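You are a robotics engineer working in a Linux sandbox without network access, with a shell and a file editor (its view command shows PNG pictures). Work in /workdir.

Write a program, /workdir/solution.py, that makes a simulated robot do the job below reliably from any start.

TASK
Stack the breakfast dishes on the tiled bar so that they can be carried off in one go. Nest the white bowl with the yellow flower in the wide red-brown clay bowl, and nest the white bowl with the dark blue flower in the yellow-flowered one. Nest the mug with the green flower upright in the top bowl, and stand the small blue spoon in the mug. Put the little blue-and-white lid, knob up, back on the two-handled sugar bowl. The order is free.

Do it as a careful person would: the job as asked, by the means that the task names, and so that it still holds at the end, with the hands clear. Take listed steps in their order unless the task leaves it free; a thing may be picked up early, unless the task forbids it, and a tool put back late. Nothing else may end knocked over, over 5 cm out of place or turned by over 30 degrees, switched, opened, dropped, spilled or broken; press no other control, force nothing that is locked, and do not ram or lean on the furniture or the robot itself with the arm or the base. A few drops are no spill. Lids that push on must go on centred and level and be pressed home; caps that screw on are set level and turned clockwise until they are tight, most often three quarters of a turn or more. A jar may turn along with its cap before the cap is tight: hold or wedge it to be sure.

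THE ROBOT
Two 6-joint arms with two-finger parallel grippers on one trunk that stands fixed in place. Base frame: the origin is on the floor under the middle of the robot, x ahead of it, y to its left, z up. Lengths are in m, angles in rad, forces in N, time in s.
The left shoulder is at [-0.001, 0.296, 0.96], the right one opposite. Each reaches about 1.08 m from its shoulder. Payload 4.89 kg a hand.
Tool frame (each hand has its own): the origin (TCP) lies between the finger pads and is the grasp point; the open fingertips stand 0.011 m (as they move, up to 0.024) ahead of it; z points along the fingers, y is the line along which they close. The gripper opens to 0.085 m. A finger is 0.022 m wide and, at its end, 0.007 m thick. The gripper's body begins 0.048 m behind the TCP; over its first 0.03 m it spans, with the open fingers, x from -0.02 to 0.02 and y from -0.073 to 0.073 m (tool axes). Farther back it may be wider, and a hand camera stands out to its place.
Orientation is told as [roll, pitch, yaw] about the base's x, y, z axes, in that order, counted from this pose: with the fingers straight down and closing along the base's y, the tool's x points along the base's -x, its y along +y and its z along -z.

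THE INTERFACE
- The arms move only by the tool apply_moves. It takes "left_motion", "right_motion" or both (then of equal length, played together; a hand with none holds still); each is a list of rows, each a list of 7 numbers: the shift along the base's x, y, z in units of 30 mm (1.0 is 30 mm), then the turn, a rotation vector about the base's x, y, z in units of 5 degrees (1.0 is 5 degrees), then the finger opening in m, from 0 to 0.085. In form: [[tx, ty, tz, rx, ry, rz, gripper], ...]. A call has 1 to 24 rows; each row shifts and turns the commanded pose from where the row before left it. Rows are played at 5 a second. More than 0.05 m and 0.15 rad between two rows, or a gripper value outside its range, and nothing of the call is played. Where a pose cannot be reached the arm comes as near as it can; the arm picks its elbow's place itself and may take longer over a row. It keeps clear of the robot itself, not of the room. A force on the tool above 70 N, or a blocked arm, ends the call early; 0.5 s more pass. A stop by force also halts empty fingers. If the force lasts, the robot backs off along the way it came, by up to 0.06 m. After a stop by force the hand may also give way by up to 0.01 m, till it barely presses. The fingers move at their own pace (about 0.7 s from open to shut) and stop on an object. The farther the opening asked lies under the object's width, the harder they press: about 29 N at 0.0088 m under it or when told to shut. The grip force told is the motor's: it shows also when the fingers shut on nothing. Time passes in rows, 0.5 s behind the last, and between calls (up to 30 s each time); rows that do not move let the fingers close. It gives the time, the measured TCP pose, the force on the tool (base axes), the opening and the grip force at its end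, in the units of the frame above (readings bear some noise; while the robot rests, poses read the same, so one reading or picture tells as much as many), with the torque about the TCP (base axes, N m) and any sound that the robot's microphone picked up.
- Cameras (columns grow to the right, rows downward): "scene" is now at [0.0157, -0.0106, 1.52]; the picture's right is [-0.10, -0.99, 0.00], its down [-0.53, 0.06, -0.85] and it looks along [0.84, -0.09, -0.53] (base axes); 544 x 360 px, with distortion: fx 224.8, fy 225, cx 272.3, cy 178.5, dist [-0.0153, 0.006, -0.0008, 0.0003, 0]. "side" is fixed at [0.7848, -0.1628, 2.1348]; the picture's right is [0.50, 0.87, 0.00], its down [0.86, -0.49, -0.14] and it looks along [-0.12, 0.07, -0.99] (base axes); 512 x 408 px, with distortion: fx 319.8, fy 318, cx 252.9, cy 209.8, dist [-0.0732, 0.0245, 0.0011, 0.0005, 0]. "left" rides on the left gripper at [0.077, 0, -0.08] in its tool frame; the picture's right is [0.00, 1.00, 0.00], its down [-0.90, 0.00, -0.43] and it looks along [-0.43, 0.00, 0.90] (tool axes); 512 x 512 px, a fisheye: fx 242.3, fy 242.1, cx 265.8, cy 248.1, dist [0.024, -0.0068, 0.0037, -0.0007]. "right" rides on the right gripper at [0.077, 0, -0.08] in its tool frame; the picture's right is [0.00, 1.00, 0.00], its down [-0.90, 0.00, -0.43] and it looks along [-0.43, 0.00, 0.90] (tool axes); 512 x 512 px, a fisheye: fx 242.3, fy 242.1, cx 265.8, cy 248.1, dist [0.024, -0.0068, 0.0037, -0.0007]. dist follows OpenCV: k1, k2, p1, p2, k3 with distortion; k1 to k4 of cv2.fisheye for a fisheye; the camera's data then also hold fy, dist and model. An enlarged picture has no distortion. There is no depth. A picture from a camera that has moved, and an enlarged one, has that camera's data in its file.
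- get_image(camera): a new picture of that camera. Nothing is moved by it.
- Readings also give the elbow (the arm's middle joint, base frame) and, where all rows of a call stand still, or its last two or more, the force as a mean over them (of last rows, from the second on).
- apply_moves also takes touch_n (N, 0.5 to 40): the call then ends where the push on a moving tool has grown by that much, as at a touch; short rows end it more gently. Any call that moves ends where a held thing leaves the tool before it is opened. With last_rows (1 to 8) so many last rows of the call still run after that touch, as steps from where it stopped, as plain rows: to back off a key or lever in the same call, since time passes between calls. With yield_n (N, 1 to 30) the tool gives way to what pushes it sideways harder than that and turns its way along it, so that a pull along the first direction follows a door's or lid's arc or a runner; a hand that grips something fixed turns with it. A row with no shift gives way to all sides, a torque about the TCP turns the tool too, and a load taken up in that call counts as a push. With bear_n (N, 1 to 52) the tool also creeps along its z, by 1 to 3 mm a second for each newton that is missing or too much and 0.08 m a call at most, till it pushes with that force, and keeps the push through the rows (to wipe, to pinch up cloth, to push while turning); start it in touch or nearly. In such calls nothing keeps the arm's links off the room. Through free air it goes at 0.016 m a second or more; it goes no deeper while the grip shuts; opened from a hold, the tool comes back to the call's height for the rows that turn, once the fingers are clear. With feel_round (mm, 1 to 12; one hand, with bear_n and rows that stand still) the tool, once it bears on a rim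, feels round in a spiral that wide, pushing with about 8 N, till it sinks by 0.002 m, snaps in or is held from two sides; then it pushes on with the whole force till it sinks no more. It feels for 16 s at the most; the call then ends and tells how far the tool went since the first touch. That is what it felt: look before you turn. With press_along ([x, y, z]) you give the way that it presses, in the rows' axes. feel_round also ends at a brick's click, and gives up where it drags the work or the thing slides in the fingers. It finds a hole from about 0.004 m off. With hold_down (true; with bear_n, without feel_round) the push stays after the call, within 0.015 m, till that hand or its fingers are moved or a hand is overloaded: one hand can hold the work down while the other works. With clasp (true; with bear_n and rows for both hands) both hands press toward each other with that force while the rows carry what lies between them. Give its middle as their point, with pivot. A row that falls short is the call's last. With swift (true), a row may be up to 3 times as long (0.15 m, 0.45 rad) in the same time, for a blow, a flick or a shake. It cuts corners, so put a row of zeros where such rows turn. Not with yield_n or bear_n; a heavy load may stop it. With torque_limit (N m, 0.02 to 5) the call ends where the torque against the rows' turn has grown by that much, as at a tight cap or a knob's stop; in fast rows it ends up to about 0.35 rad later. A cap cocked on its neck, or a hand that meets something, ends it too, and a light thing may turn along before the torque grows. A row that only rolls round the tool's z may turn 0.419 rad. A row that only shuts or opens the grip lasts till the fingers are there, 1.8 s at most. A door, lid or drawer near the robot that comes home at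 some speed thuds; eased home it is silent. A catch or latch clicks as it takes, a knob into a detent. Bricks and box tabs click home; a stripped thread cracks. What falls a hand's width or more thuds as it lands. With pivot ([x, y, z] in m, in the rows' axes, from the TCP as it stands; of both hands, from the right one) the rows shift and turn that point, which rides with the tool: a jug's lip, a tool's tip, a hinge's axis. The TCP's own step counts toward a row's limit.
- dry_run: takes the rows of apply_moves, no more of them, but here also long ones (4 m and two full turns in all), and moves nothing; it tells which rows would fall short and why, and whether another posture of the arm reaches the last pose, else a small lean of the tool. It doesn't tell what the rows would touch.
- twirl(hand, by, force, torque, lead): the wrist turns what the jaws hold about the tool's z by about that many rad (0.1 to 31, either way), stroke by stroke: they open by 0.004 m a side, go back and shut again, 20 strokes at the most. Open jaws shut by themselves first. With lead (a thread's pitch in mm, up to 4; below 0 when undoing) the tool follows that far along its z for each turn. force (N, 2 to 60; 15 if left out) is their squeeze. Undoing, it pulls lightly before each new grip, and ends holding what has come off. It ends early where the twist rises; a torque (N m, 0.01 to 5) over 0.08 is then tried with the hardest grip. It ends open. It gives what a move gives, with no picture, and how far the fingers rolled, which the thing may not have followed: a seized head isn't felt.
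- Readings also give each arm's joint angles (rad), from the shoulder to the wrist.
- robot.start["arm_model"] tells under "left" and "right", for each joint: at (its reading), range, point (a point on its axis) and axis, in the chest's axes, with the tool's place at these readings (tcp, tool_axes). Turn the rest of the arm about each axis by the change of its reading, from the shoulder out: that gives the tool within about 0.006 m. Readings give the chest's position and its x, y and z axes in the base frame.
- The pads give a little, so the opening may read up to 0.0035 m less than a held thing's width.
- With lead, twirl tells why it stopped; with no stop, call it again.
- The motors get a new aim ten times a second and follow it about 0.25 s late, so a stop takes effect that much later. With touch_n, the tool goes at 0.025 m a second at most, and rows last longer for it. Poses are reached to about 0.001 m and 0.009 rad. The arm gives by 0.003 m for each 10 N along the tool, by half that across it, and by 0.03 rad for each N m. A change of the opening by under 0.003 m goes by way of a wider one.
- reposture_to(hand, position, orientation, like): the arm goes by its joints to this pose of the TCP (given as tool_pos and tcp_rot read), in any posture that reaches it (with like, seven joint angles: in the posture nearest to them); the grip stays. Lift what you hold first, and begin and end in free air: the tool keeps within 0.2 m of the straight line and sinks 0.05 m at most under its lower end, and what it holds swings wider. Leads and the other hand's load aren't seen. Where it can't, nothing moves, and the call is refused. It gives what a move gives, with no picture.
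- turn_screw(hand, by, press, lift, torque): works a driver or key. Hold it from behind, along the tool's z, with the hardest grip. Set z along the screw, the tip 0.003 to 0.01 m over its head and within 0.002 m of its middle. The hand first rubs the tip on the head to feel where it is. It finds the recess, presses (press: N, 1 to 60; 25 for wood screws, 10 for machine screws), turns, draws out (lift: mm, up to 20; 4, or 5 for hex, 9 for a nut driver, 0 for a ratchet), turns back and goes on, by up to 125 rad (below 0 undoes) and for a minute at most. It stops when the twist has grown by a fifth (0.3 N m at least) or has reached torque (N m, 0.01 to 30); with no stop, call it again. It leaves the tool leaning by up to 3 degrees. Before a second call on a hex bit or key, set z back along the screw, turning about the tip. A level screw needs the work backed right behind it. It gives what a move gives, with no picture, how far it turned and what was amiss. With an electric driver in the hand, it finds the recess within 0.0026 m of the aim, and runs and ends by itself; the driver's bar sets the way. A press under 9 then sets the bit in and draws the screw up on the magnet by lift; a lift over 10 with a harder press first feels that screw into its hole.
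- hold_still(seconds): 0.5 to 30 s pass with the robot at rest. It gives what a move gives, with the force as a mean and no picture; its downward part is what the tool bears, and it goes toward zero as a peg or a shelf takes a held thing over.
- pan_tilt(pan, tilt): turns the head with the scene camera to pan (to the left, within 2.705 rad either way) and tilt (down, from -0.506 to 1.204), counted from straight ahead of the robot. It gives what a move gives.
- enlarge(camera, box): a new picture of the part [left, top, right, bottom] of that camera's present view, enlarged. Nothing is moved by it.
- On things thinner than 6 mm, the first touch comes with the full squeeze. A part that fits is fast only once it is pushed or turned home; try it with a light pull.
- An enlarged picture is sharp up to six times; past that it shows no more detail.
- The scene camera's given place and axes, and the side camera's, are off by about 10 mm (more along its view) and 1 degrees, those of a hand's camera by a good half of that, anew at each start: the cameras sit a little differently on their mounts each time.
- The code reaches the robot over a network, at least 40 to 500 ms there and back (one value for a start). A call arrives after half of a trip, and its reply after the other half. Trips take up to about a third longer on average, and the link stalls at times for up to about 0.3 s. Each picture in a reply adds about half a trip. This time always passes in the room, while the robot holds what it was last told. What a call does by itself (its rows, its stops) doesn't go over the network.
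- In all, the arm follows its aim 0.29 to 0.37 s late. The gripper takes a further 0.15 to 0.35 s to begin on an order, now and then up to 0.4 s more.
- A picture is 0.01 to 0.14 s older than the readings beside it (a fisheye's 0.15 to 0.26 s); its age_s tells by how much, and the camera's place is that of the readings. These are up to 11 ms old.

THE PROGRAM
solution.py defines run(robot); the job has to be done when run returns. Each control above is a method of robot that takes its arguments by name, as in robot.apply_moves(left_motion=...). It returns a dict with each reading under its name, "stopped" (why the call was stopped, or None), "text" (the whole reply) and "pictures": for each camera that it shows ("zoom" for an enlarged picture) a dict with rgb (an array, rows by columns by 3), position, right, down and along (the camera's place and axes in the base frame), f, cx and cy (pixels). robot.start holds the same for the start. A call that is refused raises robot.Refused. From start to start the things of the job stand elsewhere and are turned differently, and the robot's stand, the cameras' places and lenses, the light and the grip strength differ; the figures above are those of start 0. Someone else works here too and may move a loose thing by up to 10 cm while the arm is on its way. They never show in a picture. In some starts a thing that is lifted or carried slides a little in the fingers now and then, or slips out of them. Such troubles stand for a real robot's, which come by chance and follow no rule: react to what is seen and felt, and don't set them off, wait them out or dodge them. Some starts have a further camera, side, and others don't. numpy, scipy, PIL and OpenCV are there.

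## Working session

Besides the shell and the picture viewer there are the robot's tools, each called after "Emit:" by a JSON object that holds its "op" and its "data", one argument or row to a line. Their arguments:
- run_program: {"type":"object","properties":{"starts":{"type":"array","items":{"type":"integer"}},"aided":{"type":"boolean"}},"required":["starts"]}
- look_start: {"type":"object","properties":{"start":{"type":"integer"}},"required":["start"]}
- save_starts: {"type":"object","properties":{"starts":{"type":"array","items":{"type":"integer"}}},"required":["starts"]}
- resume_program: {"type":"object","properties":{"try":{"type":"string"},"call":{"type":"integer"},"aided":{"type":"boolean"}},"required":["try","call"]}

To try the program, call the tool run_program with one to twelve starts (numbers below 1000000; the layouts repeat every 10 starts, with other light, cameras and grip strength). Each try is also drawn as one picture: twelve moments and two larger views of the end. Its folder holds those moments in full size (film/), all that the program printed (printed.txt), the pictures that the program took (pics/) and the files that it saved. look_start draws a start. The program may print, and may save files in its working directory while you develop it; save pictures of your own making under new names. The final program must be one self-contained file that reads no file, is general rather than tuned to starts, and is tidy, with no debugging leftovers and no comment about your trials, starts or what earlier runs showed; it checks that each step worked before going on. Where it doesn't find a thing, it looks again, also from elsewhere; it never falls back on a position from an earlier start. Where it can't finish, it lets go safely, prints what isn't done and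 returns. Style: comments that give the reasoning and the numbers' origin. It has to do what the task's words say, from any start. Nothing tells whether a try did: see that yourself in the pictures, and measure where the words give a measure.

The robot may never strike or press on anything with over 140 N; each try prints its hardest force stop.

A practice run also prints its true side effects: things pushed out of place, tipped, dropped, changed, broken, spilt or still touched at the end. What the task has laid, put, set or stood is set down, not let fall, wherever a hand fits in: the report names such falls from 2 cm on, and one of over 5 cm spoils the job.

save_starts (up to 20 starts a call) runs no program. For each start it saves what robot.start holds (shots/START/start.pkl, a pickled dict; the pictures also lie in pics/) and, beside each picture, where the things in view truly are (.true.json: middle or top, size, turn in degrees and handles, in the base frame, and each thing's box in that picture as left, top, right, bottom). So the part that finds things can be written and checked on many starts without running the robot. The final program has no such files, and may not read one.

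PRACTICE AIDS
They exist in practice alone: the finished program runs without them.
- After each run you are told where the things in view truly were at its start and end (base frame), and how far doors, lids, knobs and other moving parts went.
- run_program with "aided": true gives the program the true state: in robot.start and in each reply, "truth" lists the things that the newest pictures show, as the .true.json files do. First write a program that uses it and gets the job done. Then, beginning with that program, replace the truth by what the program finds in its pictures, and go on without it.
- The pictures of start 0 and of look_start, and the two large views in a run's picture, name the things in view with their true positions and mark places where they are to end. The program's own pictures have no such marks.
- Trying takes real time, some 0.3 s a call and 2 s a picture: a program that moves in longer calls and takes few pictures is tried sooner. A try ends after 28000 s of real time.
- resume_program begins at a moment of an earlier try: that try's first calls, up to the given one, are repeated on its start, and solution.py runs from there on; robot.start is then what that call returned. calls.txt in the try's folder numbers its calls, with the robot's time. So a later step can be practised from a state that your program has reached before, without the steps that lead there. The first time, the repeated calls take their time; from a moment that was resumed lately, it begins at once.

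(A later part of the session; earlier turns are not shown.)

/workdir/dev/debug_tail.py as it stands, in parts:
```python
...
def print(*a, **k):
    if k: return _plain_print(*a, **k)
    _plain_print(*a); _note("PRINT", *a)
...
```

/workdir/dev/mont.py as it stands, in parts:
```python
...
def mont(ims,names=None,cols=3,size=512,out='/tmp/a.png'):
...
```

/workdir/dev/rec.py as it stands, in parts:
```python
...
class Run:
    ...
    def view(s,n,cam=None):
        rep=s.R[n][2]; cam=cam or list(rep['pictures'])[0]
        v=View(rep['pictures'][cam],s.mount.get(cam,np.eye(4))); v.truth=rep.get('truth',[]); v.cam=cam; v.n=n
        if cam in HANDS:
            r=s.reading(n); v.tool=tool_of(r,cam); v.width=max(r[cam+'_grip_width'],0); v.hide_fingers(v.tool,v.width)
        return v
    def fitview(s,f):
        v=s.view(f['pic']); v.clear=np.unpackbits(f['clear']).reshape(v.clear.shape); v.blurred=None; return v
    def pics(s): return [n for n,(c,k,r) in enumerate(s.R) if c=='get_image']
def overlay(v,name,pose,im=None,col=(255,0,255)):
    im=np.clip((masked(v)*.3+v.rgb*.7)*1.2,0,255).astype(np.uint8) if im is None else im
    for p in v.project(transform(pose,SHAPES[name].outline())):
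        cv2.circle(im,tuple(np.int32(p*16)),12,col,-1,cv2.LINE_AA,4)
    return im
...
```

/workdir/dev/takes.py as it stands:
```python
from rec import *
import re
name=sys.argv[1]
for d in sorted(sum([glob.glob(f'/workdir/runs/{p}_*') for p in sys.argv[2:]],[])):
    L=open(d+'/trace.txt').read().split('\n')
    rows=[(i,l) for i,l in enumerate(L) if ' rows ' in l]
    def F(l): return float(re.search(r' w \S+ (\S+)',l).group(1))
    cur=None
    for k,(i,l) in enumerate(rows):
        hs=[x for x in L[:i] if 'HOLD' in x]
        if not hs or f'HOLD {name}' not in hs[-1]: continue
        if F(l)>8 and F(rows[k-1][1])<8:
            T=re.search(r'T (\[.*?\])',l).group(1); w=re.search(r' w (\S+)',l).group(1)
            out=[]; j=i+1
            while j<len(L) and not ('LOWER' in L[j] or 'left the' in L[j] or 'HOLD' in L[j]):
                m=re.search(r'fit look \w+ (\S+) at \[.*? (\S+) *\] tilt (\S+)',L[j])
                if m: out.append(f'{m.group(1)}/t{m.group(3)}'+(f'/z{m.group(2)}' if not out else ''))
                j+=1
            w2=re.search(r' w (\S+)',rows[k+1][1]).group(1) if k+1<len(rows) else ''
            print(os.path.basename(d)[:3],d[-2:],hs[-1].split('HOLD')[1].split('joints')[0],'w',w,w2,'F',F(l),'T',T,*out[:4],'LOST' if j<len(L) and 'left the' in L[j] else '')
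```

```bash
cd /workdir && for s in 52 54 57; do echo == $s; grep -n -A22 "CHAOS" runs/012_start$s/trace.txt | grep -E "CHAOS|fit|PRINT|HOLD" | cut -c1-170 | head -14; done; cat > dev/t.tmp.py <<'EOF'
from rec import *
ims=[];nm=[]
for s,thing in ((52,'mug'),(54,'mug'),(57,'lid')):
    r=Run(f'012_start{s}'); n=[int(l[1:4]) for l in open(r.dir+'/trace.txt') if 'Looking round for the '+thing in l][0]
    for p in [p for p in r.pics() if p>n][:2]:
        v=r.view(p); ims.append(v.rgb); nm.append(f'{s} {p}')
    print(s,[{k:x for k,x in t.items() if k!='box'} for t in v.truth if thing in t['name']])
mont(ims,nm,3,480)
EOF
cd dev && OMP_NUM_THREADS=1 python t.tmp.py
```

```text
== 52
90:[ 79 218.3] CHAOS drop at row 4 of 17
93-[ 81 224.0] PRINT Setback: the held thing left the tool (practice drop).
97-[ 84 230.6] PRINT Looking round for the lid.
100-[ 88 234.6]   fit search lid 0.61 at [0.8073 0.1014 0.94  ] tilt 0.0 ERR [-0.7  0.4  0. ] truetilt 0
101-[ 88 234.6] HOLD lid left lean 35 rel 35 az 140 handle 120 joints [ 0.1  0.5  1.5  2.5  1.3 -0.5]
103-[ 90 242.1]   fit sight lid 0.64 at [0.8075 0.1011 0.94  ] tilt 0.0 ERR [-0.5  0.1  0. ] truetilt 0
108-[ 95 250.8]   fit sight lid 0.63 at [0.8077 0.1012 0.94  ] tilt 0.0 ERR [-0.3  0.2  0. ] truetilt 0
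111-[ 98 255.5]   fit look lid 0.90 at [0.8076 0.1014 0.9755] tilt 0.2 ERR [-0.5  0.4  0.5] truetilt 0
138:[119 295.4] CHAOS drop at row 8 of 21
141-[121 301.8] PRINT Setback: the held thing left the tool (practice drop).
145-[124 308.3] PRINT Looking round for the mug.
== 54
94:[ 83 237.0] CHAOS drop at row 2 of 12
97-[ 85 242.7] PRINT Setback: the held thing left the tool (practice drop).
101-[ 88 249.9] PRINT Looking round for the lid.
104-[ 92 254.7]   fit search lid 0.59 at [0.8262 0.0255 0.94  ] tilt 0.0 ERR [ 0.2 -0.5  0. ] truetilt 0
105-[ 92 254.7] HOLD lid right lean 50 rel 50 az -130 handle 30 joints [ 0.2  0.7  1.4  2.8  1.1 -0.4]
108-[ 95 268.7]   fit sight lid 0.67 at [0.8252 0.0282 0.94  ] tilt 0.0 ERR [-0.8  2.2  0. ] truetilt 0
112-[ 99 276.7]   fit sight lid 0.63 at [0.8253 0.029  0.94  ] tilt 0.0 ERR [-0.7  3.   0. ] truetilt 0
145:[126 333.4] CHAOS drop at row 11 of 16
148-[128 341.1] PRINT Setback: the held thing left the tool (practice drop).
152-[131 348.1] PRINT Looking round for the mug.
155-[135 353.4]   fit locate mug 0.25 at [ 0.4869 -0.0109  0.9738] tilt 13.4 ERR [ -8.4 -34.3 -43.3] truetilt 76
157-[137 384.8]   fit locate mug 0.20 at [ 0.5086 -0.0438  0.9859] tilt 5.9 ERR [ 12.2 -67.7 -31.1] truetilt 76
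159-[139 417.7]   fit locate mug 0.22 at [ 0.4906 -0.0293  0.9852] tilt 12.2 ERR [ -5.6 -52.5 -31.9] truetilt 76
161-[141 450.5]   fit locate mug 0.20 at [ 0.5076 -0.0431  0.9861] tilt 5.4 ERR [ 11.2 -67.  -30.9] truetilt 76
== 57
94:[ 84 214.6] CHAOS drop at row 6 of 12
97-[ 86 220.0] PRINT Setback: the held thing left the tool (practice drop).
101-[ 89 226.2] PRINT Looking round for the lid.
104-[ 93 230.3]   fit locate lid 0.37 at [0.9549 0.1053 1.0319] tilt 19.8 ERR [ 15.4 123.3  93.9] truetilt 127
106-[ 95 244.2]   fit locate lid 0.25 at [0.9608 0.115  1.0254] tilt 25.1 ERR [ 23.9 131.2  86.2] truetilt 127
108-[ 97 262.7]   fit locate lid 0.12 at [0.9449 0.1397 1.0067] tilt 14.7 ERR [-12.2 164.8  69.6] truetilt 127
110-[ 99 285.8]   fit locate lid 0.25 at [0.9476 0.13   1.0148] tilt 0.3 ERR [ -3.3 149.2  78.8] truetilt 127
116-[109 333.7]   fit locate lid 0.33 at [0.947  0.1325 1.0132] tilt 3.1 ERR [ -3.1 149.9  77.1] truetilt 127
151:[155 517.2] CHAOS drop at row 2 of 18
154-[157 522.4] PRINT Setback: the held thing left the tool (practice drop).
158-[160 528.5] PRINT Looking round for the mug.
161-[164 532.5]   fit search mug 0.41 at [0.3492 0.3058 0.9774] tilt 88.0 ERR [-121.8  128.6   33.6] truetilt 0
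162-[164 532.5]   fit search mug 0.41 at [0.349  0.2529 0.9774] tilt 88.0 ERR [-122.    75.8   33.6] truetilt 0
163-[164 532.5] HOLD mug left lean 67 rel 28 az 127 handle 180 joints [0.1 0.5 1.5 0.8 1.9 0.6]
52 [{'name': 'talavera mug', 'centre': [0.465, 0.262, 1.01], 'size': [0.115, 0.076, 0.092], 'yaw': 108.0, 'tilt': 56, 'foot_top_z': [0.931, 1.089]}, {'name': 'talavera mug', 'top': [0.469, 0.287, 0.972], 'size': [0.05, 0.05], 'yaw': 108.0}]
54 [{'name': 'talavera mug', 'centre': [0.525, -0.01, 1.03], 'size': [0.115, 0.076, 0.092], 'yaw': 16.0, 'tilt': 76, 'foot_top_z': [0.98, 1.08]}, {'name': 'talavera mug', 'top': [0.496, 0.024, 1.021], 'size': [0.05, 0.05], 'yaw': 16.0}]
57 [{'name': 'sugar bowl lid', 'centre': [0.951, -0.019, 0.97], 'size': [0.096, 0.096, 0.068], 'yaw': -15.0, 'tilt': 127, 'foot_top_z': [0.895, 1.045]}]
```

View /tmp/a.png

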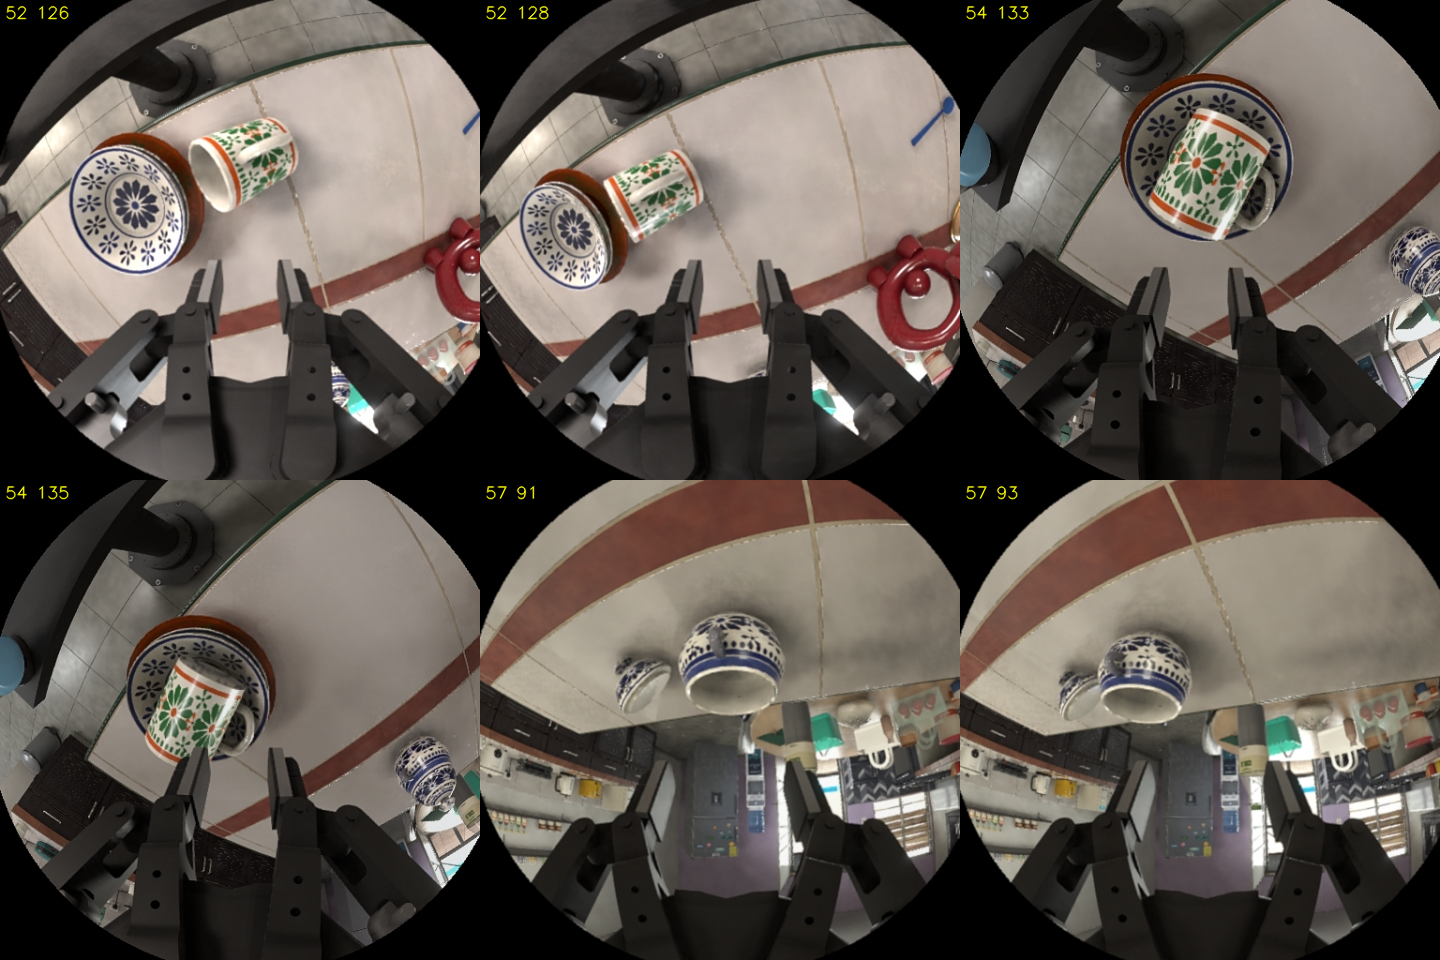

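```bash
cd /workdir && t(){ awk -v a=$2 -v b=$3 '{n=substr($0,2,3)+0} n>=a&&n<=b' runs/012_start$1/trace.txt | grep -vE "$4" | sed 's/ the commanded pose.*//; s/F \[[^]]*\] T \[[^]]*\]//' | cut -c1-150; }; echo 57; t 57 160 308 "rows.* 0\.[0-9] *$" | head -90
```

```text
57
[160 528.5] PRINT Looking round for the mug.
[164 532.5]   fit search mug 0.41 at [0.3492 0.3058 0.9774] tilt 88.0 ERR [-121.8  128.6   33.6] truetilt 0
[164 532.5]   fit search mug 0.41 at [0.349  0.2529 0.9774] tilt 88.0 ERR [-122.    75.8   33.6] truetilt 0
[164 532.5] HOLD mug left lean 67 rel 28 az 127 handle 180 joints [0.1 0.5 1.5 0.8 1.9 0.6]
[166 552.8]   fit sight mug 0.19 at [0.3475 0.3044 0.9805] tilt 87.2 ERR [-123.6  127.2   36.7] truetilt 0
[166 552.8] PRINT Looking round for the mug.
[170 559.8]   fit search mug 0.65 at [0.4742 0.1765 0.94  ] tilt 0.0 ERR [-0.8 -0.5  0. ] truetilt 0
[170 559.8]   fit locate mug 0.10 at [0.3409 0.2994 0.9696] tilt 84.5 ERR [-130.1  122.2   26. ] truetilt 0
[170 559.8] HOLD mug left lean 0 rel 0 az 150 handle 100 joints [ 0.2 -0.1  2.   1.9  1.6  1.3]
[172 592.1]   fit sight mug 0.67 at [0.4743 0.177  0.94  ] tilt 0.0 ERR [-0.7  0.   0. ] truetilt 0
[176 599.3]   fit sight mug 0.60 at [0.474  0.1773 0.94  ] tilt 0.0 ERR [-1.   0.3  0. ] truetilt 0
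[178 603.0] left 3 rows  [0.4417, 0.1951, 1.0182]  w 0.0045 27.0  
[179 605.1] left 7 rows  [0.4416, 0.1956, 1.0548]  w 0.004 26.0  
[180 605.1]   fit look mug 0.90 at [0.4685 0.1787 0.966 ] tilt 3.6 ERR [-0.2 -1.4 -4. ] truetilt 3
[180 605.1] PRINT Setback: the mug has slid 9 mm out of the fingers.
[180 605.1] SETDOWN mug
[181 608.0] left 3 rows  [0.4351, 0.1964, 1.0554]  w 0.004 25.6  
[182 611.7] left 22 rows 2 [0.4357, 0.1964, 1.0235]  w 0.004 25.9 stopped in row 15 (left hand): the force on the tool changed by as much as was asked
[185 618.0]   set at [0.469 0.179 0.94 ]
[185 618.0] HOLD mug left lean 0 rel 0 az 20 handle 100 joints [0.2 0.  1.9 1.9 1.6 2.1]
[187 622.4]   fit sight mug 0.62 at [0.4675 0.1789 0.94  ] tilt 0.0 ERR [-0.5 -0.1 -0. ] truetilt 0
[190 628.1]   fit sight mug 0.62 at [0.4673 0.179  0.94  ] tilt 0.0 ERR [-0.7  0.  -0. ] truetilt 0
[191 630.7] left 3 rows  [0.5023, 0.1919, 1.0177]  w 0.0072 29.3  
[192 632.8] left 7 rows  [0.5038, 0.1914, 1.0525]  w 0.0072 28.5  
[193 632.8]   fit look mug 0.93 at [0.471  0.1797 0.9753] tilt 1.6 ERR [-2.1 -0.3  0.3] truetilt 2
[194 637.8] left 15 rows  [0.547, -0.0885, 1.1266]  w 0.0063 28.7  
[195 637.8]   fit look mug 0.91 at [ 0.5124 -0.0876  1.0477] tilt 1.3 ERR [ 0.3  0.4 -0.3] truetilt 1
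[195 637.8]   fit sight blue 0.80 at [ 0.5098 -0.0907  0.9693] tilt 0.4 ERR [-0.2 -0.5  0.3] truetilt 0
[196 640.9] left 6 rows  [0.5462, -0.0937, 1.1322]  w 0.0063 28.4  
[197 642.2] left 3 rows  [0.5462, -0.0937, 1.1302]  w 0.0063 28.8  
[198 645.2] left 13 rows 2 [0.5462, -0.0944, 1.0826]  w 0.0051 26.9 stopped in row 12 (left hand): the force on the tool changed by as much as was ask
[198 645.2] LOWER mug False high 19.3 spin 340 droop 4.8
[198 645.2] PRINT The mug did not touch down in its seat.
[199 647.5] left 8 rows  [0.5465, -0.093, 1.1315]  w 0.0051 27.6  
[200 652.0] left 17 rows  [0.5253, -0.1225, 1.1291]  w 0.0051 27.2  
[201 652.0]   fit look mug 0.85 at [ 0.5107 -0.0911  1.0496] tilt 0.8 ERR [ 1.7 -2.  -1.4] truetilt 1
[201 652.0]   fit sight blue 0.80 at [ 0.5091 -0.0906  0.9693] tilt 0.4 ERR [-0.8 -0.5  0.3] truetilt 0
[202 654.9] left 5 rows  [0.5233, -0.1233, 1.1316]  w 0.0051 27.7  
[203 658.2] left 13 rows 2 [0.5244, -0.1243, 1.0784]  w 0.0051 27.2  
[204 658.2]   fit look mug 0.86 at [ 0.5098 -0.0911  0.9998] tilt 0.3 ERR [ 0.8 -1.1 -1.2] truetilt 2
[204 658.2]   fit sight blue 0.73 at [ 0.5089 -0.0907  0.9693] tilt 0.4 ERR [-1.  -0.5  0.3] truetilt 0
[205 660.8] left 3 rows  [0.5222, -0.1237, 1.0747]  w 0.0051 27.4  
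[206 663.3] left 17 rows 1.7 [0.522, -0.124, 1.0663]  w 0.0051 27.6 stopped in row 9 (left hand): the force on the tool changed by as much as was aske
[206 663.3] LOWER mug True high 2.3 spin 280 droop 8.2
[210 669.6]   fit sight mug 0.68 at [ 0.511  -0.0916  0.9861] tilt 1.0 ERR [ 1.  -1.6  1.1] truetilt 2
[210 669.6] SEATED blue True [-4.6  0.6  0. ] 0.4
[210 669.6] SEATED mug True [ 1.6 -1.7  0.8] 1.0
[210 669.6] HOLD spoon left lean 28 rel 28 az 180 handle 100 joints [-0.4 -0.4  2.5  2.6  1.7 -2.8]
[213 679.4]   fit sight spoon 0.95 at [0.4702 0.4989 0.94  ] tilt 0.0 ERR [ 0.2 -0.1  0. ] truetilt 0
[218 687.2]   fit sight spoon 0.95 at [0.4703 0.4991 0.94  ] tilt 0.0 ERR [0.3 0.1 0. ] truetilt 0
[220 690.9] left 13 rows 2 [0.4305, 0.4623, 0.9662]  w 0.026 0.2 stopped in row 7 (left hand): the force on the tool changed by as much as was asked; 
[221 692.5] left 3 rows  [0.4306, 0.4622, 0.9666]  w 0.01 28.7  
[222 694.7] left 7 rows  [0.4318, 0.463, 1.0024]  w 0.0 23.2 stopped in row 7 (left hand): the held thing left the tool;
[222 694.7] PRINT Setback: stopped in row 7 (left hand): the held thing left the tool;
[225 700.6] PRINT Looking round for the spoon.
[230 709.8]   fit search spoon 0.95 at [0.4695 0.4969 0.94  ] tilt 0.0 ERR [-0.5 -0.1  0. ] truetilt 0
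[230 709.8]   fit search spoon 0.95 at [0.4695 0.4969 0.94  ] tilt 0.0 ERR [-0.5 -0.1  0. ] truetilt 0
[230 709.8]   standing 0.00 at [ 0.5031 -0.0694  1.0531] tilt 62.2 ERR [  32.8 -568.2  112.1] truetilt 0
[230 709.8] HOLD spoon left lean 28 rel 28 az 180 handle 100 joints [-0.4 -0.4  2.6  2.6  1.7 -2.8]
[233 720.4]   fit sight spoon 0.95 at [0.4702 0.4977 0.94  ] tilt 0.0 ERR [0.2 0.7 0. ] truetilt 0
[237 726.8]   fit sight spoon 0.95 at [0.47   0.4977 0.94  ] tilt 0.0 ERR [0.  0.7 0. ] truetilt 0
[239 730.5] left 13 rows 2 [0.4311, 0.4619, 0.9663]  w 0.0262 0.1 stopped in row 7 (left hand): the force on the tool changed by as much as was asked;
[240 732.2] left 3 rows  [0.4311, 0.4617, 0.9667]  w 0.0099 29.2  
[241 734.6] left 7 rows  [0.4308, 0.4629, 1.0015]  w 0.0001 23.2 stopped in row 7 (left hand): the held thing left the tool;
[241 734.6] PRINT Setback: stopped in row 7 (left hand): the held thing left the tool;
[244 740.5] PRINT Looking round for the spoon.
[249 749.8]   fit search spoon 0.95 at [0.4679 0.4959 0.94  ] tilt 0.0 ERR [-0.1 -0.1  0. ] truetilt 0
[249 749.8]   fit search spoon 0.95 at [0.4679 0.4959 0.94  ] tilt 0.0 ERR [-0.1 -0.1  0. ] truetilt 0
[249 749.8]   standing 0.00 at [ 0.5031 -0.0694  1.0531] tilt 62.2 ERR [  34.8 -567.2  112.1] truetilt 0
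[249 749.8] HOLD spoon left lean 0 rel 0 az 180 handle 100 joints [-0.5 -0.3  2.3  2.   1.6 -2.9]
[252 759.6]   fit sight spoon 0.95 at [0.4676 0.496  0.94  ] tilt 0.0 ERR [-0.4  0.   0. ] truetilt 0
[256 765.8]   fit sight spoon 0.72 at [0.4682 0.4961 0.94  ] tilt 0.0 ERR [0.2 0.1 0. ] truetilt 0
[258 769.4] left 14 rows 2 [0.4288, 0.461, 0.9639]  w 0.0259 0.0 stopped in row 7 (left hand): the force on the tool changed by as much as was asked; 
[259 771.3] left 3 rows  [0.4287, 0.4611, 0.9643]  w 0.0107 29.4  
[260 773.5] left 7 rows  [0.4272, 0.4602, 1.0001]  w 0.0107 29.2  
[261 773.5]   fit look spoon 0.80 at [0.4666 0.4961 0.9751] tilt 1.1 ERR [-0.4  0.1 -0.9] truetilt 0
[261 773.5] CHAOS drop at row 10 of 18
[263 779.3] left 3 rows  [0.4729, 0.1833, 0.9998]  w 0.0002 23.3  
[263 779.3] PRINT Setback: the held thing left the tool (practice drop).
[266 785.2] PRINT Looking round for the spoon.
[270 790.9]   fit search spoon 0.95 at [0.4849 0.2908 0.94  ] tilt 0.0 ERR [-1.1 -1.2  0. ] truetilt 0
[270 790.9]   fit search spoon 0.95 at [0.4849 0.2907 0.94  ] tilt 0.0 ERR [-1.1 -1.3  0. ] truetilt 0
[270 790.9]   standing 0.00 at [ 0.4968 -0.085   1.0486] tilt 54.6 ERR [  11.8 -378.3  107.8] truetilt 0
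[270 790.9] HOLD spoon left lean 28 rel 28 az 180 handle 100 joints [ 0.4  0.1  2.   2.   2.1 -1.4]
[272 798.2]   fit sight spoon 0.95 at [0.4855 0.2919 0.94  ] tilt 0.0 ERR [-0.5 -0.1 -0. ] truetilt 0
[275 803.5]   fit sight spoon 0.95 at [0.4857 0.2919 0.94  ] tilt 0.0 ERR [-0.3 -0.1 -0. ] truetilt 0
[277 807.1] left 13 rows 2 [0.4752, 0.2389, 0.9663]  w 0.0258 0.0 stopped in row 7 (left hand): the force on the tool changed by as much as was asked;
[278 809.0] left 3 rows  [0.4753, 0.2388, 0.9667]  w 0.0102 28.5  
[279 811.3] left 7 rows  [0.4746, 0.2408, 1.0]  w 0.0 22.8 stopped in row 7 (left hand): the held thing left the tool;
[279 811.3] PRINT Setback: stopped in row 7 (left hand): the held thing left the tool;
```

```bash
cd /workdir && t(){ awk -v a=$2 -v b=$3 '{n=substr($0,2,3)+0} n>=a&&n<=b' runs/012_start$1/trace.txt | grep -vE "$4" | sed 's/ the commanded pose.*//; s/F \[[^]]*\] T \[[^]]*\]//' | cut -c1-130; }; echo 53; t 53 70 240 "rows|fit look|sight lid" | head -70; echo 55;  t 55 70 230 "rows|fit look" | head -60
```

```text
53
[ 79 247.9] CHAOS drop at row 8 of 17
[ 81 255.4] PRINT Setback: the held thing left the tool (practice drop).
[ 84 263.1] PRINT Looking round for the lid.
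[ 96 289.5]   fit search lid 0.70 at [0.9593 0.0855 0.94  ] tilt 0.0 ERR [0.3 0.5 0. ] truetilt 0
[ 96 289.5]   fit locate lid 0.34 at [0.9574 0.1976 1.0172] tilt 7.8 ERR [  3.  113.1  76.9] truetilt 0
[ 96 289.5] HOLD lid right lean 62 rel 62 az -110 handle 310 joints [ 0.2  1.2  0.5  2.5  0.7 -0.7]
[107 334.5] SETDOWN lid
[112 354.9]   set at [0.957 0.088 0.94 ]
[112 354.9] PRINT Setback: the lid needs another hold to reach its place.
[112 354.9] HOLD lid right lean 50 rel 50 az -120 handle 310 joints [ 0.2  1.2  0.5  2.3  1.  -0.6]
[121 372.4] SETDOWN lid
[125 391.5]   set at [0.957 0.088 0.94 ]
[125 391.5] PRINT Setback: the lid needs another hold to reach its place.
[125 391.5] HOLD lid right lean 50 rel 50 az -120 handle 310 joints [ 0.2  1.2  0.5  2.3  1.  -0.6]
[134 408.4] SETDOWN lid
[138 427.5]   set at [0.956 0.087 0.94 ]
[138 427.5] PRINT Setback: the lid needs another hold to reach its place.
[138 427.5] HOLD lid right lean 50 rel 50 az -130 handle 310 joints [ 0.3  1.1  0.6  2.5  1.1 -0.4]
[146 442.9] SETDOWN lid
[151 460.5]   set at [0.808 0.087 0.94 ]
[151 460.5] PRINT Setback: the lid needs another hold to reach its place.
[151 460.5] HOLD lid left lean 35 rel 35 az 150 handle 310 joints [0.3 0.6 1.4 2.5 1.9 0.4]
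[162 489.8]   fit sight sugar 0.73 at [0.9734 0.197  0.94  ] tilt 0.0 ERR [-0.6  2.   0. ] truetilt 0
[165 495.4]   fit sight sugar 0.73 at [0.9733 0.197  0.94  ] tilt 0.0 ERR [-0.7  2.   0. ] truetilt 0
[167 501.4] LOWER lid True high 0.0 spin 30 droop 0.1
[171 509.1] SEATED lid True [-0.   1.1 -0.8] 1.6
[171 509.1] HOLD mug left lean 0 rel 0 az -160 handle 310 joints [ 0.2  0.3  1.5  1.8  1.6 -1. ]
[173 515.3]   fit sight mug 0.58 at [0.6761 0.1926 0.94  ] tilt 0.0 ERR [0.1 0.6 0. ] truetilt 0
[176 522.6]   fit sight mug 0.54 at [0.6767 0.1926 0.94  ] tilt 0.0 ERR [0.7 0.6 0. ] truetilt 0
[179 528.7] CHAOS drop at row 4 of 16
[181 535.7] PRINT Setback: the held thing left the tool (practice drop).
[184 543.2] PRINT Looking round for the mug.
[188 549.6]   fit search mug 0.72 at [0.626  0.0286 0.9774] tilt 88.0 ERR [ 1.1 -1.1  0.6] truetilt 88
[188 549.6]   fit search mug 0.72 at [0.6258 0.03   0.9774] tilt 88.0 ERR [0.8 0.2 0.6] truetilt 88
[188 549.6] HOLD mug right lean 67 rel 28 az 127 handle 220 joints [ 0.8  0.5  2.   3.5  2.4 -0.3]
[191 577.8]   fit sight mug 0.30 at [0.6252 0.0286 0.9771] tilt 87.5 ERR [ 0.3 -1.1  0.3] truetilt 88
[191 577.8] PRINT Looking round for the mug.
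[195 586.4]   fit search mug 0.75 at [0.6254 0.0294 0.9774] tilt 88.0 ERR [ 0.5 -0.4  0.6] truetilt 88
[195 586.4]   fit locate mug 0.75 at [0.6254 0.0295 0.9766] tilt 87.8 ERR [ 0.5 -0.3 -0.3] truetilt 88
[196 615.5] HOLD mug right lean 64 rel 28 az 117 handle 170 joints [ 0.7  0.5  2.1  3.5  2.3 -0.2]
[198 619.2]   fit sight mug 0.29 at [0.6249 0.0294 0.9765] tilt 87.1 ERR [ 0.  -0.4 -0.3] truetilt 88
[198 619.2] PRINT Looking round for the mug.
[202 627.5]   fit search mug 0.75 at [0.6255 0.0294 0.9774] tilt 88.0 ERR [ 0.6 -0.4  0.6] truetilt 88
[202 627.5]   fit locate mug 0.75 at [0.6255 0.0295 0.9763] tilt 87.8 ERR [ 0.6 -0.2 -0.5] truetilt 88
[203 661.0] HOLD mug right lean 67 rel 28 az 127 handle 60 joints [ 0.8  0.5  2.   3.5  2.4 -0.3]
[205 664.9]   fit sight mug 0.33 at [0.6251 0.0289 0.977 ] tilt 87.4 ERR [ 0.2 -0.9  0.2] truetilt 88
[205 664.9] PRINT Looking round for the mug.
[209 673.4]   fit search mug 0.75 at [0.6255 0.0297 0.9774] tilt 88.0 ERR [ 0.5 -0.   0.6] truetilt 88
[209 673.4]   fit locate mug 0.75 at [0.6255 0.0298 0.9765] tilt 87.9 ERR [ 0.6  0.1 -0.4] truetilt 88
[213 709.9]   fit sight mug 0.08 at [0.6239 0.0356 0.976 ] tilt 89.8 ERR [-1.  6. -1.] truetilt 88
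[215 716.2] HOLD mug right lean 64 rel 28 az -117 handle 60 joints [0.6 0.5 2.1 3.7 1.7 0.7]
[217 722.0]   fit sight mug 0.39 at [0.6251 0.0278 0.9765] tilt 87.0 ERR [ 0.2 -1.9 -0.2] truetilt 88
[217 722.0] PRINT Looking round for the mug.
[221 730.8]   fit search mug 0.75 at [0.6255 0.0295 0.9774] tilt 88.0 ERR [ 0.5 -0.2  0.6] truetilt 88
[221 730.8]   fit locate mug 0.75 at [0.6256 0.0297 0.9765] tilt 88.1 ERR [ 0.7 -0.  -0.3] truetilt 88
[222 763.8] PRINT Setback: the fingers could not be set round the mug.
[222 763.8] HOLD mug left lean 64 rel 28 az 117 handle 170 joints [ 0.7  0.5  2.   3.5  2.2 -2.2]
[226 778.4]   fit sight mug 0.68 at [0.6264 0.031  0.9753] tilt 87.9 ERR [ 1.4  1.2 -1.5] truetilt 88
[226 778.4] HOLD mug left lean 61 rel 45 az 146 handle 60 joints [ 0.5  0.4  2.2  3.6  1.6 -2. ]
[228 783.9]   fit sight mug 0.68 at [0.6272 0.03   0.9756] tilt 88.7 ERR [ 2.3  0.2 -1.3] truetilt 88
[231 791.5]   fit sight mug 0.59 at [0.6262 0.0302 0.9764] tilt 88.9 ERR [ 1.3  0.5 -0.5] truetilt 88
[238 810.1]   fit sight blue 0.82 at [ 0.6624 -0.1132  0.97  ] tilt 0.5 ERR [-0.3  1.8  1. ] truetilt 0
55
[ 71 186.6]   fit sight blue 0.85 at [ 0.5874 -0.1152  0.9701] tilt 0.6 ERR [-0.6 -0.9  1.1] truetilt 0
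[ 71 186.6] SEATED yellow True [-0.7  1.5  0.7] 0.3
[ 71 186.6] SEATED blue True [-1.5 -0.1  0.4] 0.6
[ 71 186.6] HOLD lid left lean 35 rel 35 az 140 handle 190 joints [ 0.5  1.   0.7  2.3  1.4 -0.2]
[ 74 197.8]   fit sight lid 0.66 at [ 0.8507 -0.1609  0.94  ] tilt 0.0 ERR [-0.3  0.1  0. ] truetilt 0
[ 77 203.1]   fit sight lid 0.67 at [ 0.851  -0.1612  0.94  ] tilt 0.0 ERR [-0.  -0.2  0. ] truetilt 0
[ 81 208.8] CHAOS drop at row 6 of 15
[ 83 214.5] PRINT Setback: the held thing left the tool (practice drop).
[ 86 220.8] PRINT Looking round for the lid.
[ 90 225.0]   fit search lid 0.72 at [ 0.9028 -0.0197  0.94  ] tilt 0.0 ERR [-0.2  0.3  0. ] truetilt 0
[ 90 225.0]   fit locate lid 0.21 at [0.9516 0.1086 1.0296] tilt 15.2 ERR [ 56.9 125.6  88.4] truetilt 0
[ 90 225.0] HOLD lid right lean 50 rel 50 az -130 handle 190 joints [ 0.2  0.8  1.1  2.7  1.  -0.5]
[ 93 245.2]   fit sight lid 0.65 at [ 0.9048 -0.0191  0.94  ] tilt 0.0 ERR [1.8 0.9 0. ] truetilt 0
[ 96 250.7]   fit sight lid 0.56 at [ 0.9041 -0.0166  0.94  ] tilt 0.0 ERR [1.1 3.4 0. ] truetilt 0
[103 261.5]   fit sight sugar 0.74 at [0.9366 0.1162 0.94  ] tilt 0.0 ERR [0.6 0.2 0. ] truetilt 0
[106 265.3]   fit sight sugar 0.72 at [0.9367 0.1163 0.94  ] tilt 0.0 ERR [0.7 0.3 0. ] truetilt 0
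[108 269.0] LOWER lid False high 4.4 spin 350 droop 0.7
[108 269.0] PRINT The lid did not touch down in its seat.
[111 273.2]   fit sight sugar 0.75 at [0.9369 0.1162 0.94  ] tilt 0.0 ERR [0.9 0.2 0. ] truetilt 0
[116 279.6]   fit sight sugar 0.72 at [0.9369 0.1164 0.94  ] tilt 0.0 ERR [0.9 0.4 0. ] truetilt 0
[118 284.3] LOWER lid True high 0.3 spin 330 droop 0.2
[122 290.6]   fit sight lid 0.70 at [0.9356 0.1113 1.0248] tilt 1.6 ERR [ 0.4 -0.7  0.8] truetilt 0
[122 290.6] SEATED lid True [-1.3 -5.1  0.8] 1.6
[122 290.6] HOLD mug left lean 0 rel 0 az -120 handle 190 joints [-0.  -0.2  2.1  1.9  1.6 -0.5]
[125 300.3]   fit sight mug -0.01 at [0.4617 0.3223 0.94  ] tilt 0.0 ERR [-85.3 -10.7   0. ] truetilt 0
[125 300.3] PRINT Looking round for the mug.
[129 305.1]   fit search mug 0.64 at [0.5509 0.3331 0.94  ] tilt 0.0 ERR [-1.1  0.1  0. ] truetilt 0
[129 305.1] HOLD mug left lean 0 rel 0 az 140 handle 190 joints [-0.2 -0.1  2.   1.9  1.6  0.7]
[131 324.4]   fit sight mug 0.54 at [0.5506 0.3333 0.94  ] tilt 0.0 ERR [-1.4  0.3  0. ] truetilt 0
[135 331.6]   fit sight mug 0.62 at [0.5506 0.3343 0.94  ] tilt 0.0 ERR [-1.4  1.3  0. ] truetilt 0
[139 337.5] CHAOS drop at row 2 of 21
[141 342.8] PRINT Setback: the held thing left the tool (practice drop).
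[144 349.4] PRINT Looking round for the mug.
[148 354.9]   fit search mug 0.57 at [0.5651 0.1821 0.94  ] tilt 0.0 ERR [-0.9  0.1  0. ] truetilt 0
[148 354.9] HOLD mug left lean 0 rel 0 az -130 handle 180 joints [ 0.3  0.1  1.7  1.9  1.6 -0.4]
[150 373.9]   fit sight mug 0.55 at [0.5659 0.1822 0.94  ] tilt 0.0 ERR [-0.1  0.2  0. ] truetilt 0
[154 380.7]   fit sight mug 0.62 at [0.5663 0.1824 0.94  ] tilt 0.0 ERR [0.3 0.4 0. ] truetilt 0
[160 391.7]   fit sight blue 0.70 at [ 0.5878 -0.1148  0.9701] tilt 0.6 ERR [-0.2 -0.4  1.1] truetilt 0
[163 397.5]   fit sight blue 0.66 at [ 0.5879 -0.115   0.9701] tilt 0.6 ERR [-0.1 -0.7  1.1] truetilt 0
[167 405.1] LOWER mug True high 1.1 spin 340 droop 1.9
[171 411.7]   fit sight mug 0.65 at [ 0.5872 -0.1154  0.9862] tilt 2.1 ERR [ 0.3 -0.4  1.2] truetilt 2
[171 411.7] SEATED blue True [-0.9 -0.1  0.4] 0.6
[171 411.7] SEATED mug True [-0.9 -0.3  0. ] 2.1
[171 411.7] HOLD spoon left lean 0 rel 0 az 180 handle 180 joints [-0.1  0.3  1.6  2.   1.6  0.5]
[173 419.4]   fit sight spoon 0.95 at [0.6446 0.2806 0.94  ] tilt 0.0 ERR [-0.4 -0.4 -0. ] truetilt 0
[173 419.4] HOLD spoon left lean 0 rel 0 az 0 handle 180 joints [0.  0.3 1.7 2.  1.6 1.1]
[175 424.7]   fit sight spoon 0.96 at [0.6445 0.2811 0.94  ] tilt 0.0 ERR [-0.5  0.1 -0. ] truetilt 0
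[180 432.2]   fit sight spoon 0.94 at [0.6446 0.2815 0.94  ] tilt 0.0 ERR [-0.4  0.5 -0. ] truetilt 0
[185 439.6] SETDOWN spoon
[185 439.6] CHAOS drop at row 3 of 9
[187 444.1] PRINT Setback: the held thing left the tool (practice drop).
[190 450.2] PRINT Looking round for the spoon.
[194 456.6]   fit search spoon 0.95 at [0.6637 0.2162 0.94  ] tilt 0.0 ERR [-0.3  0.2  0. ] truetilt 0
[194 456.6]   standing 0.00 at [ 0.5674 -0.1104  1.0542] tilt 64.1 ERR [ -95.2 -327.5  113.1] truetilt 0
[194 456.6] HOLD spoon left lean 0 rel 0 az 180 handle 180 joints [0.  0.4 1.6 2.  1.6 1.2]
[196 465.5]   fit sight spoon 0.95 at [0.6632 0.2162 0.94  ] tilt 0.0 ERR [-0.8  0.2 -0. ] truetilt 0
[200 471.9]   fit sight spoon 0.95 at [0.6631 0.216  0.94  ] tilt 0.0 ERR [-0.9 -0.  -0. ] truetilt 0
[208 487.8]   fit sight mug 0.25 at [ 0.5873 -0.1148  0.9862] tilt 2.1 ERR [0.4 0.2 1.2] truetilt 2
[208 487.8] PRINT Looking round for the mug.
[212 493.0]   fit locate mug 0.34 at [ 0.5874 -0.1148  0.9869] tilt 1.9 ERR [0.5 0.3 1.9] truetilt 2
```

```bash
cd /workdir/dev && OMP_NUM_THREADS=1 python takes.py spoon 008 009 010 011 012 | cut -c1-120 | awk '{print $1,$2,$4,$6,$(NF-1),$NF}' | tr '\n' ';' ; cat > t.tmp.py <<'EOF'
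from rec import *
ims=[];nm=[]
for s,P in ((53,(191,213,217,231)),(55,(208,212))):
    r=Run(f'012_start{s}')
    for p in P:
        f=[f for f in r.F if f['pic']==p and f['name']=='mug'][-1]; v=r.fitview(f); ims.append(overlay(v,'mug',f['pose'])); nm.append(f'{s} {p} {f["like"]:.2f}')
mont(ims,nm,3,480)
EOF
OMP_NUM_THREADS=1 python t.tmp.py
```

```text
010 42 left 28 0.92/t45.4 0.92/t;010 42 left 28 0.95/t45.0 0.95/t45.0;010 42 left 28 0.92/t45.8 0.92/t46.2;010 42 left 28 0.93/t44.6 0.93/t4;010 42 left 28 0.92/t44.5 0.93/t44;010 42 left 28 0.92/t45.0 0.92/t45.2;010 43 left 0 0.92/t46.7 0.92/t46;010 43 left 0 0.90/t0.4/z0.9806 LOST;010 44 left 28 0.91/t44.8 0.92/t45;010 44 left 28 0.91/t45.5 0.92/t45;010 44 left 28 0.93/t44.8 0.93/t44.;010 44 left 28 0.92/t45.6 0.92/t4;010 44 left 28 0.92/t45.7 0.94/t45.;010 44 left 28 0.92/t45.2 0.92/t45.2;010 46 left 28 0.93/t45.0 0.93/t;010 46 left 28 0.92/t45.3 0.93/t45.2;010 46 left 28 0.92/t45.2 0.93/t4;010 46 left 28 0.92/t45.3 0.92/t;010 46 left 28 0.94/t45.6 0.93/;010 46 left 15 0.91/t44.9 0.91/t45.;010 47 left 28 0.89/t49.2 0.90/t;011 45 left 0 0.91/t66.0 0.91/t65;011 48 left 15 0.94/t0.5/z0.9748 0.92/t65.6;011 49 left 28 0.93/t0.1/z0.9755 0.92/t65.3;011 50 left 15 0.94/t0.6/z0.975 0.92/t65.2;012 53 left 0 0.92/t0.3/z0.976 LOST;012 53 left 0 0.05] LOST;012 53 left 15 0.93/t0.2/z0.9755 0.;012 55 left 0 0.90/t0.3/z0.9752 LOST;012 55 left 0 0.0] LOST;012 55 left 0 0.91/t0.2/z0.9752 0.92/t6;012 56 left 28 0.93/t0.3/z0.9749 LOST;012 56 left 28 0.0] LOST;012 56 left 15 0.93/t0.4/z0.9761 0.91/t64.;012 57 left 28 -0.01] LOST;012 57 left 28 -0.05] LOST;012 57 left 0 0.80/t1.1/z0.9751 LOST;012 57 left 0 -0.01] LOST;012 57 left 28 -0.01] LOST;012 57 left 28 0.92/t0.5/z0.9747 0.9;
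```

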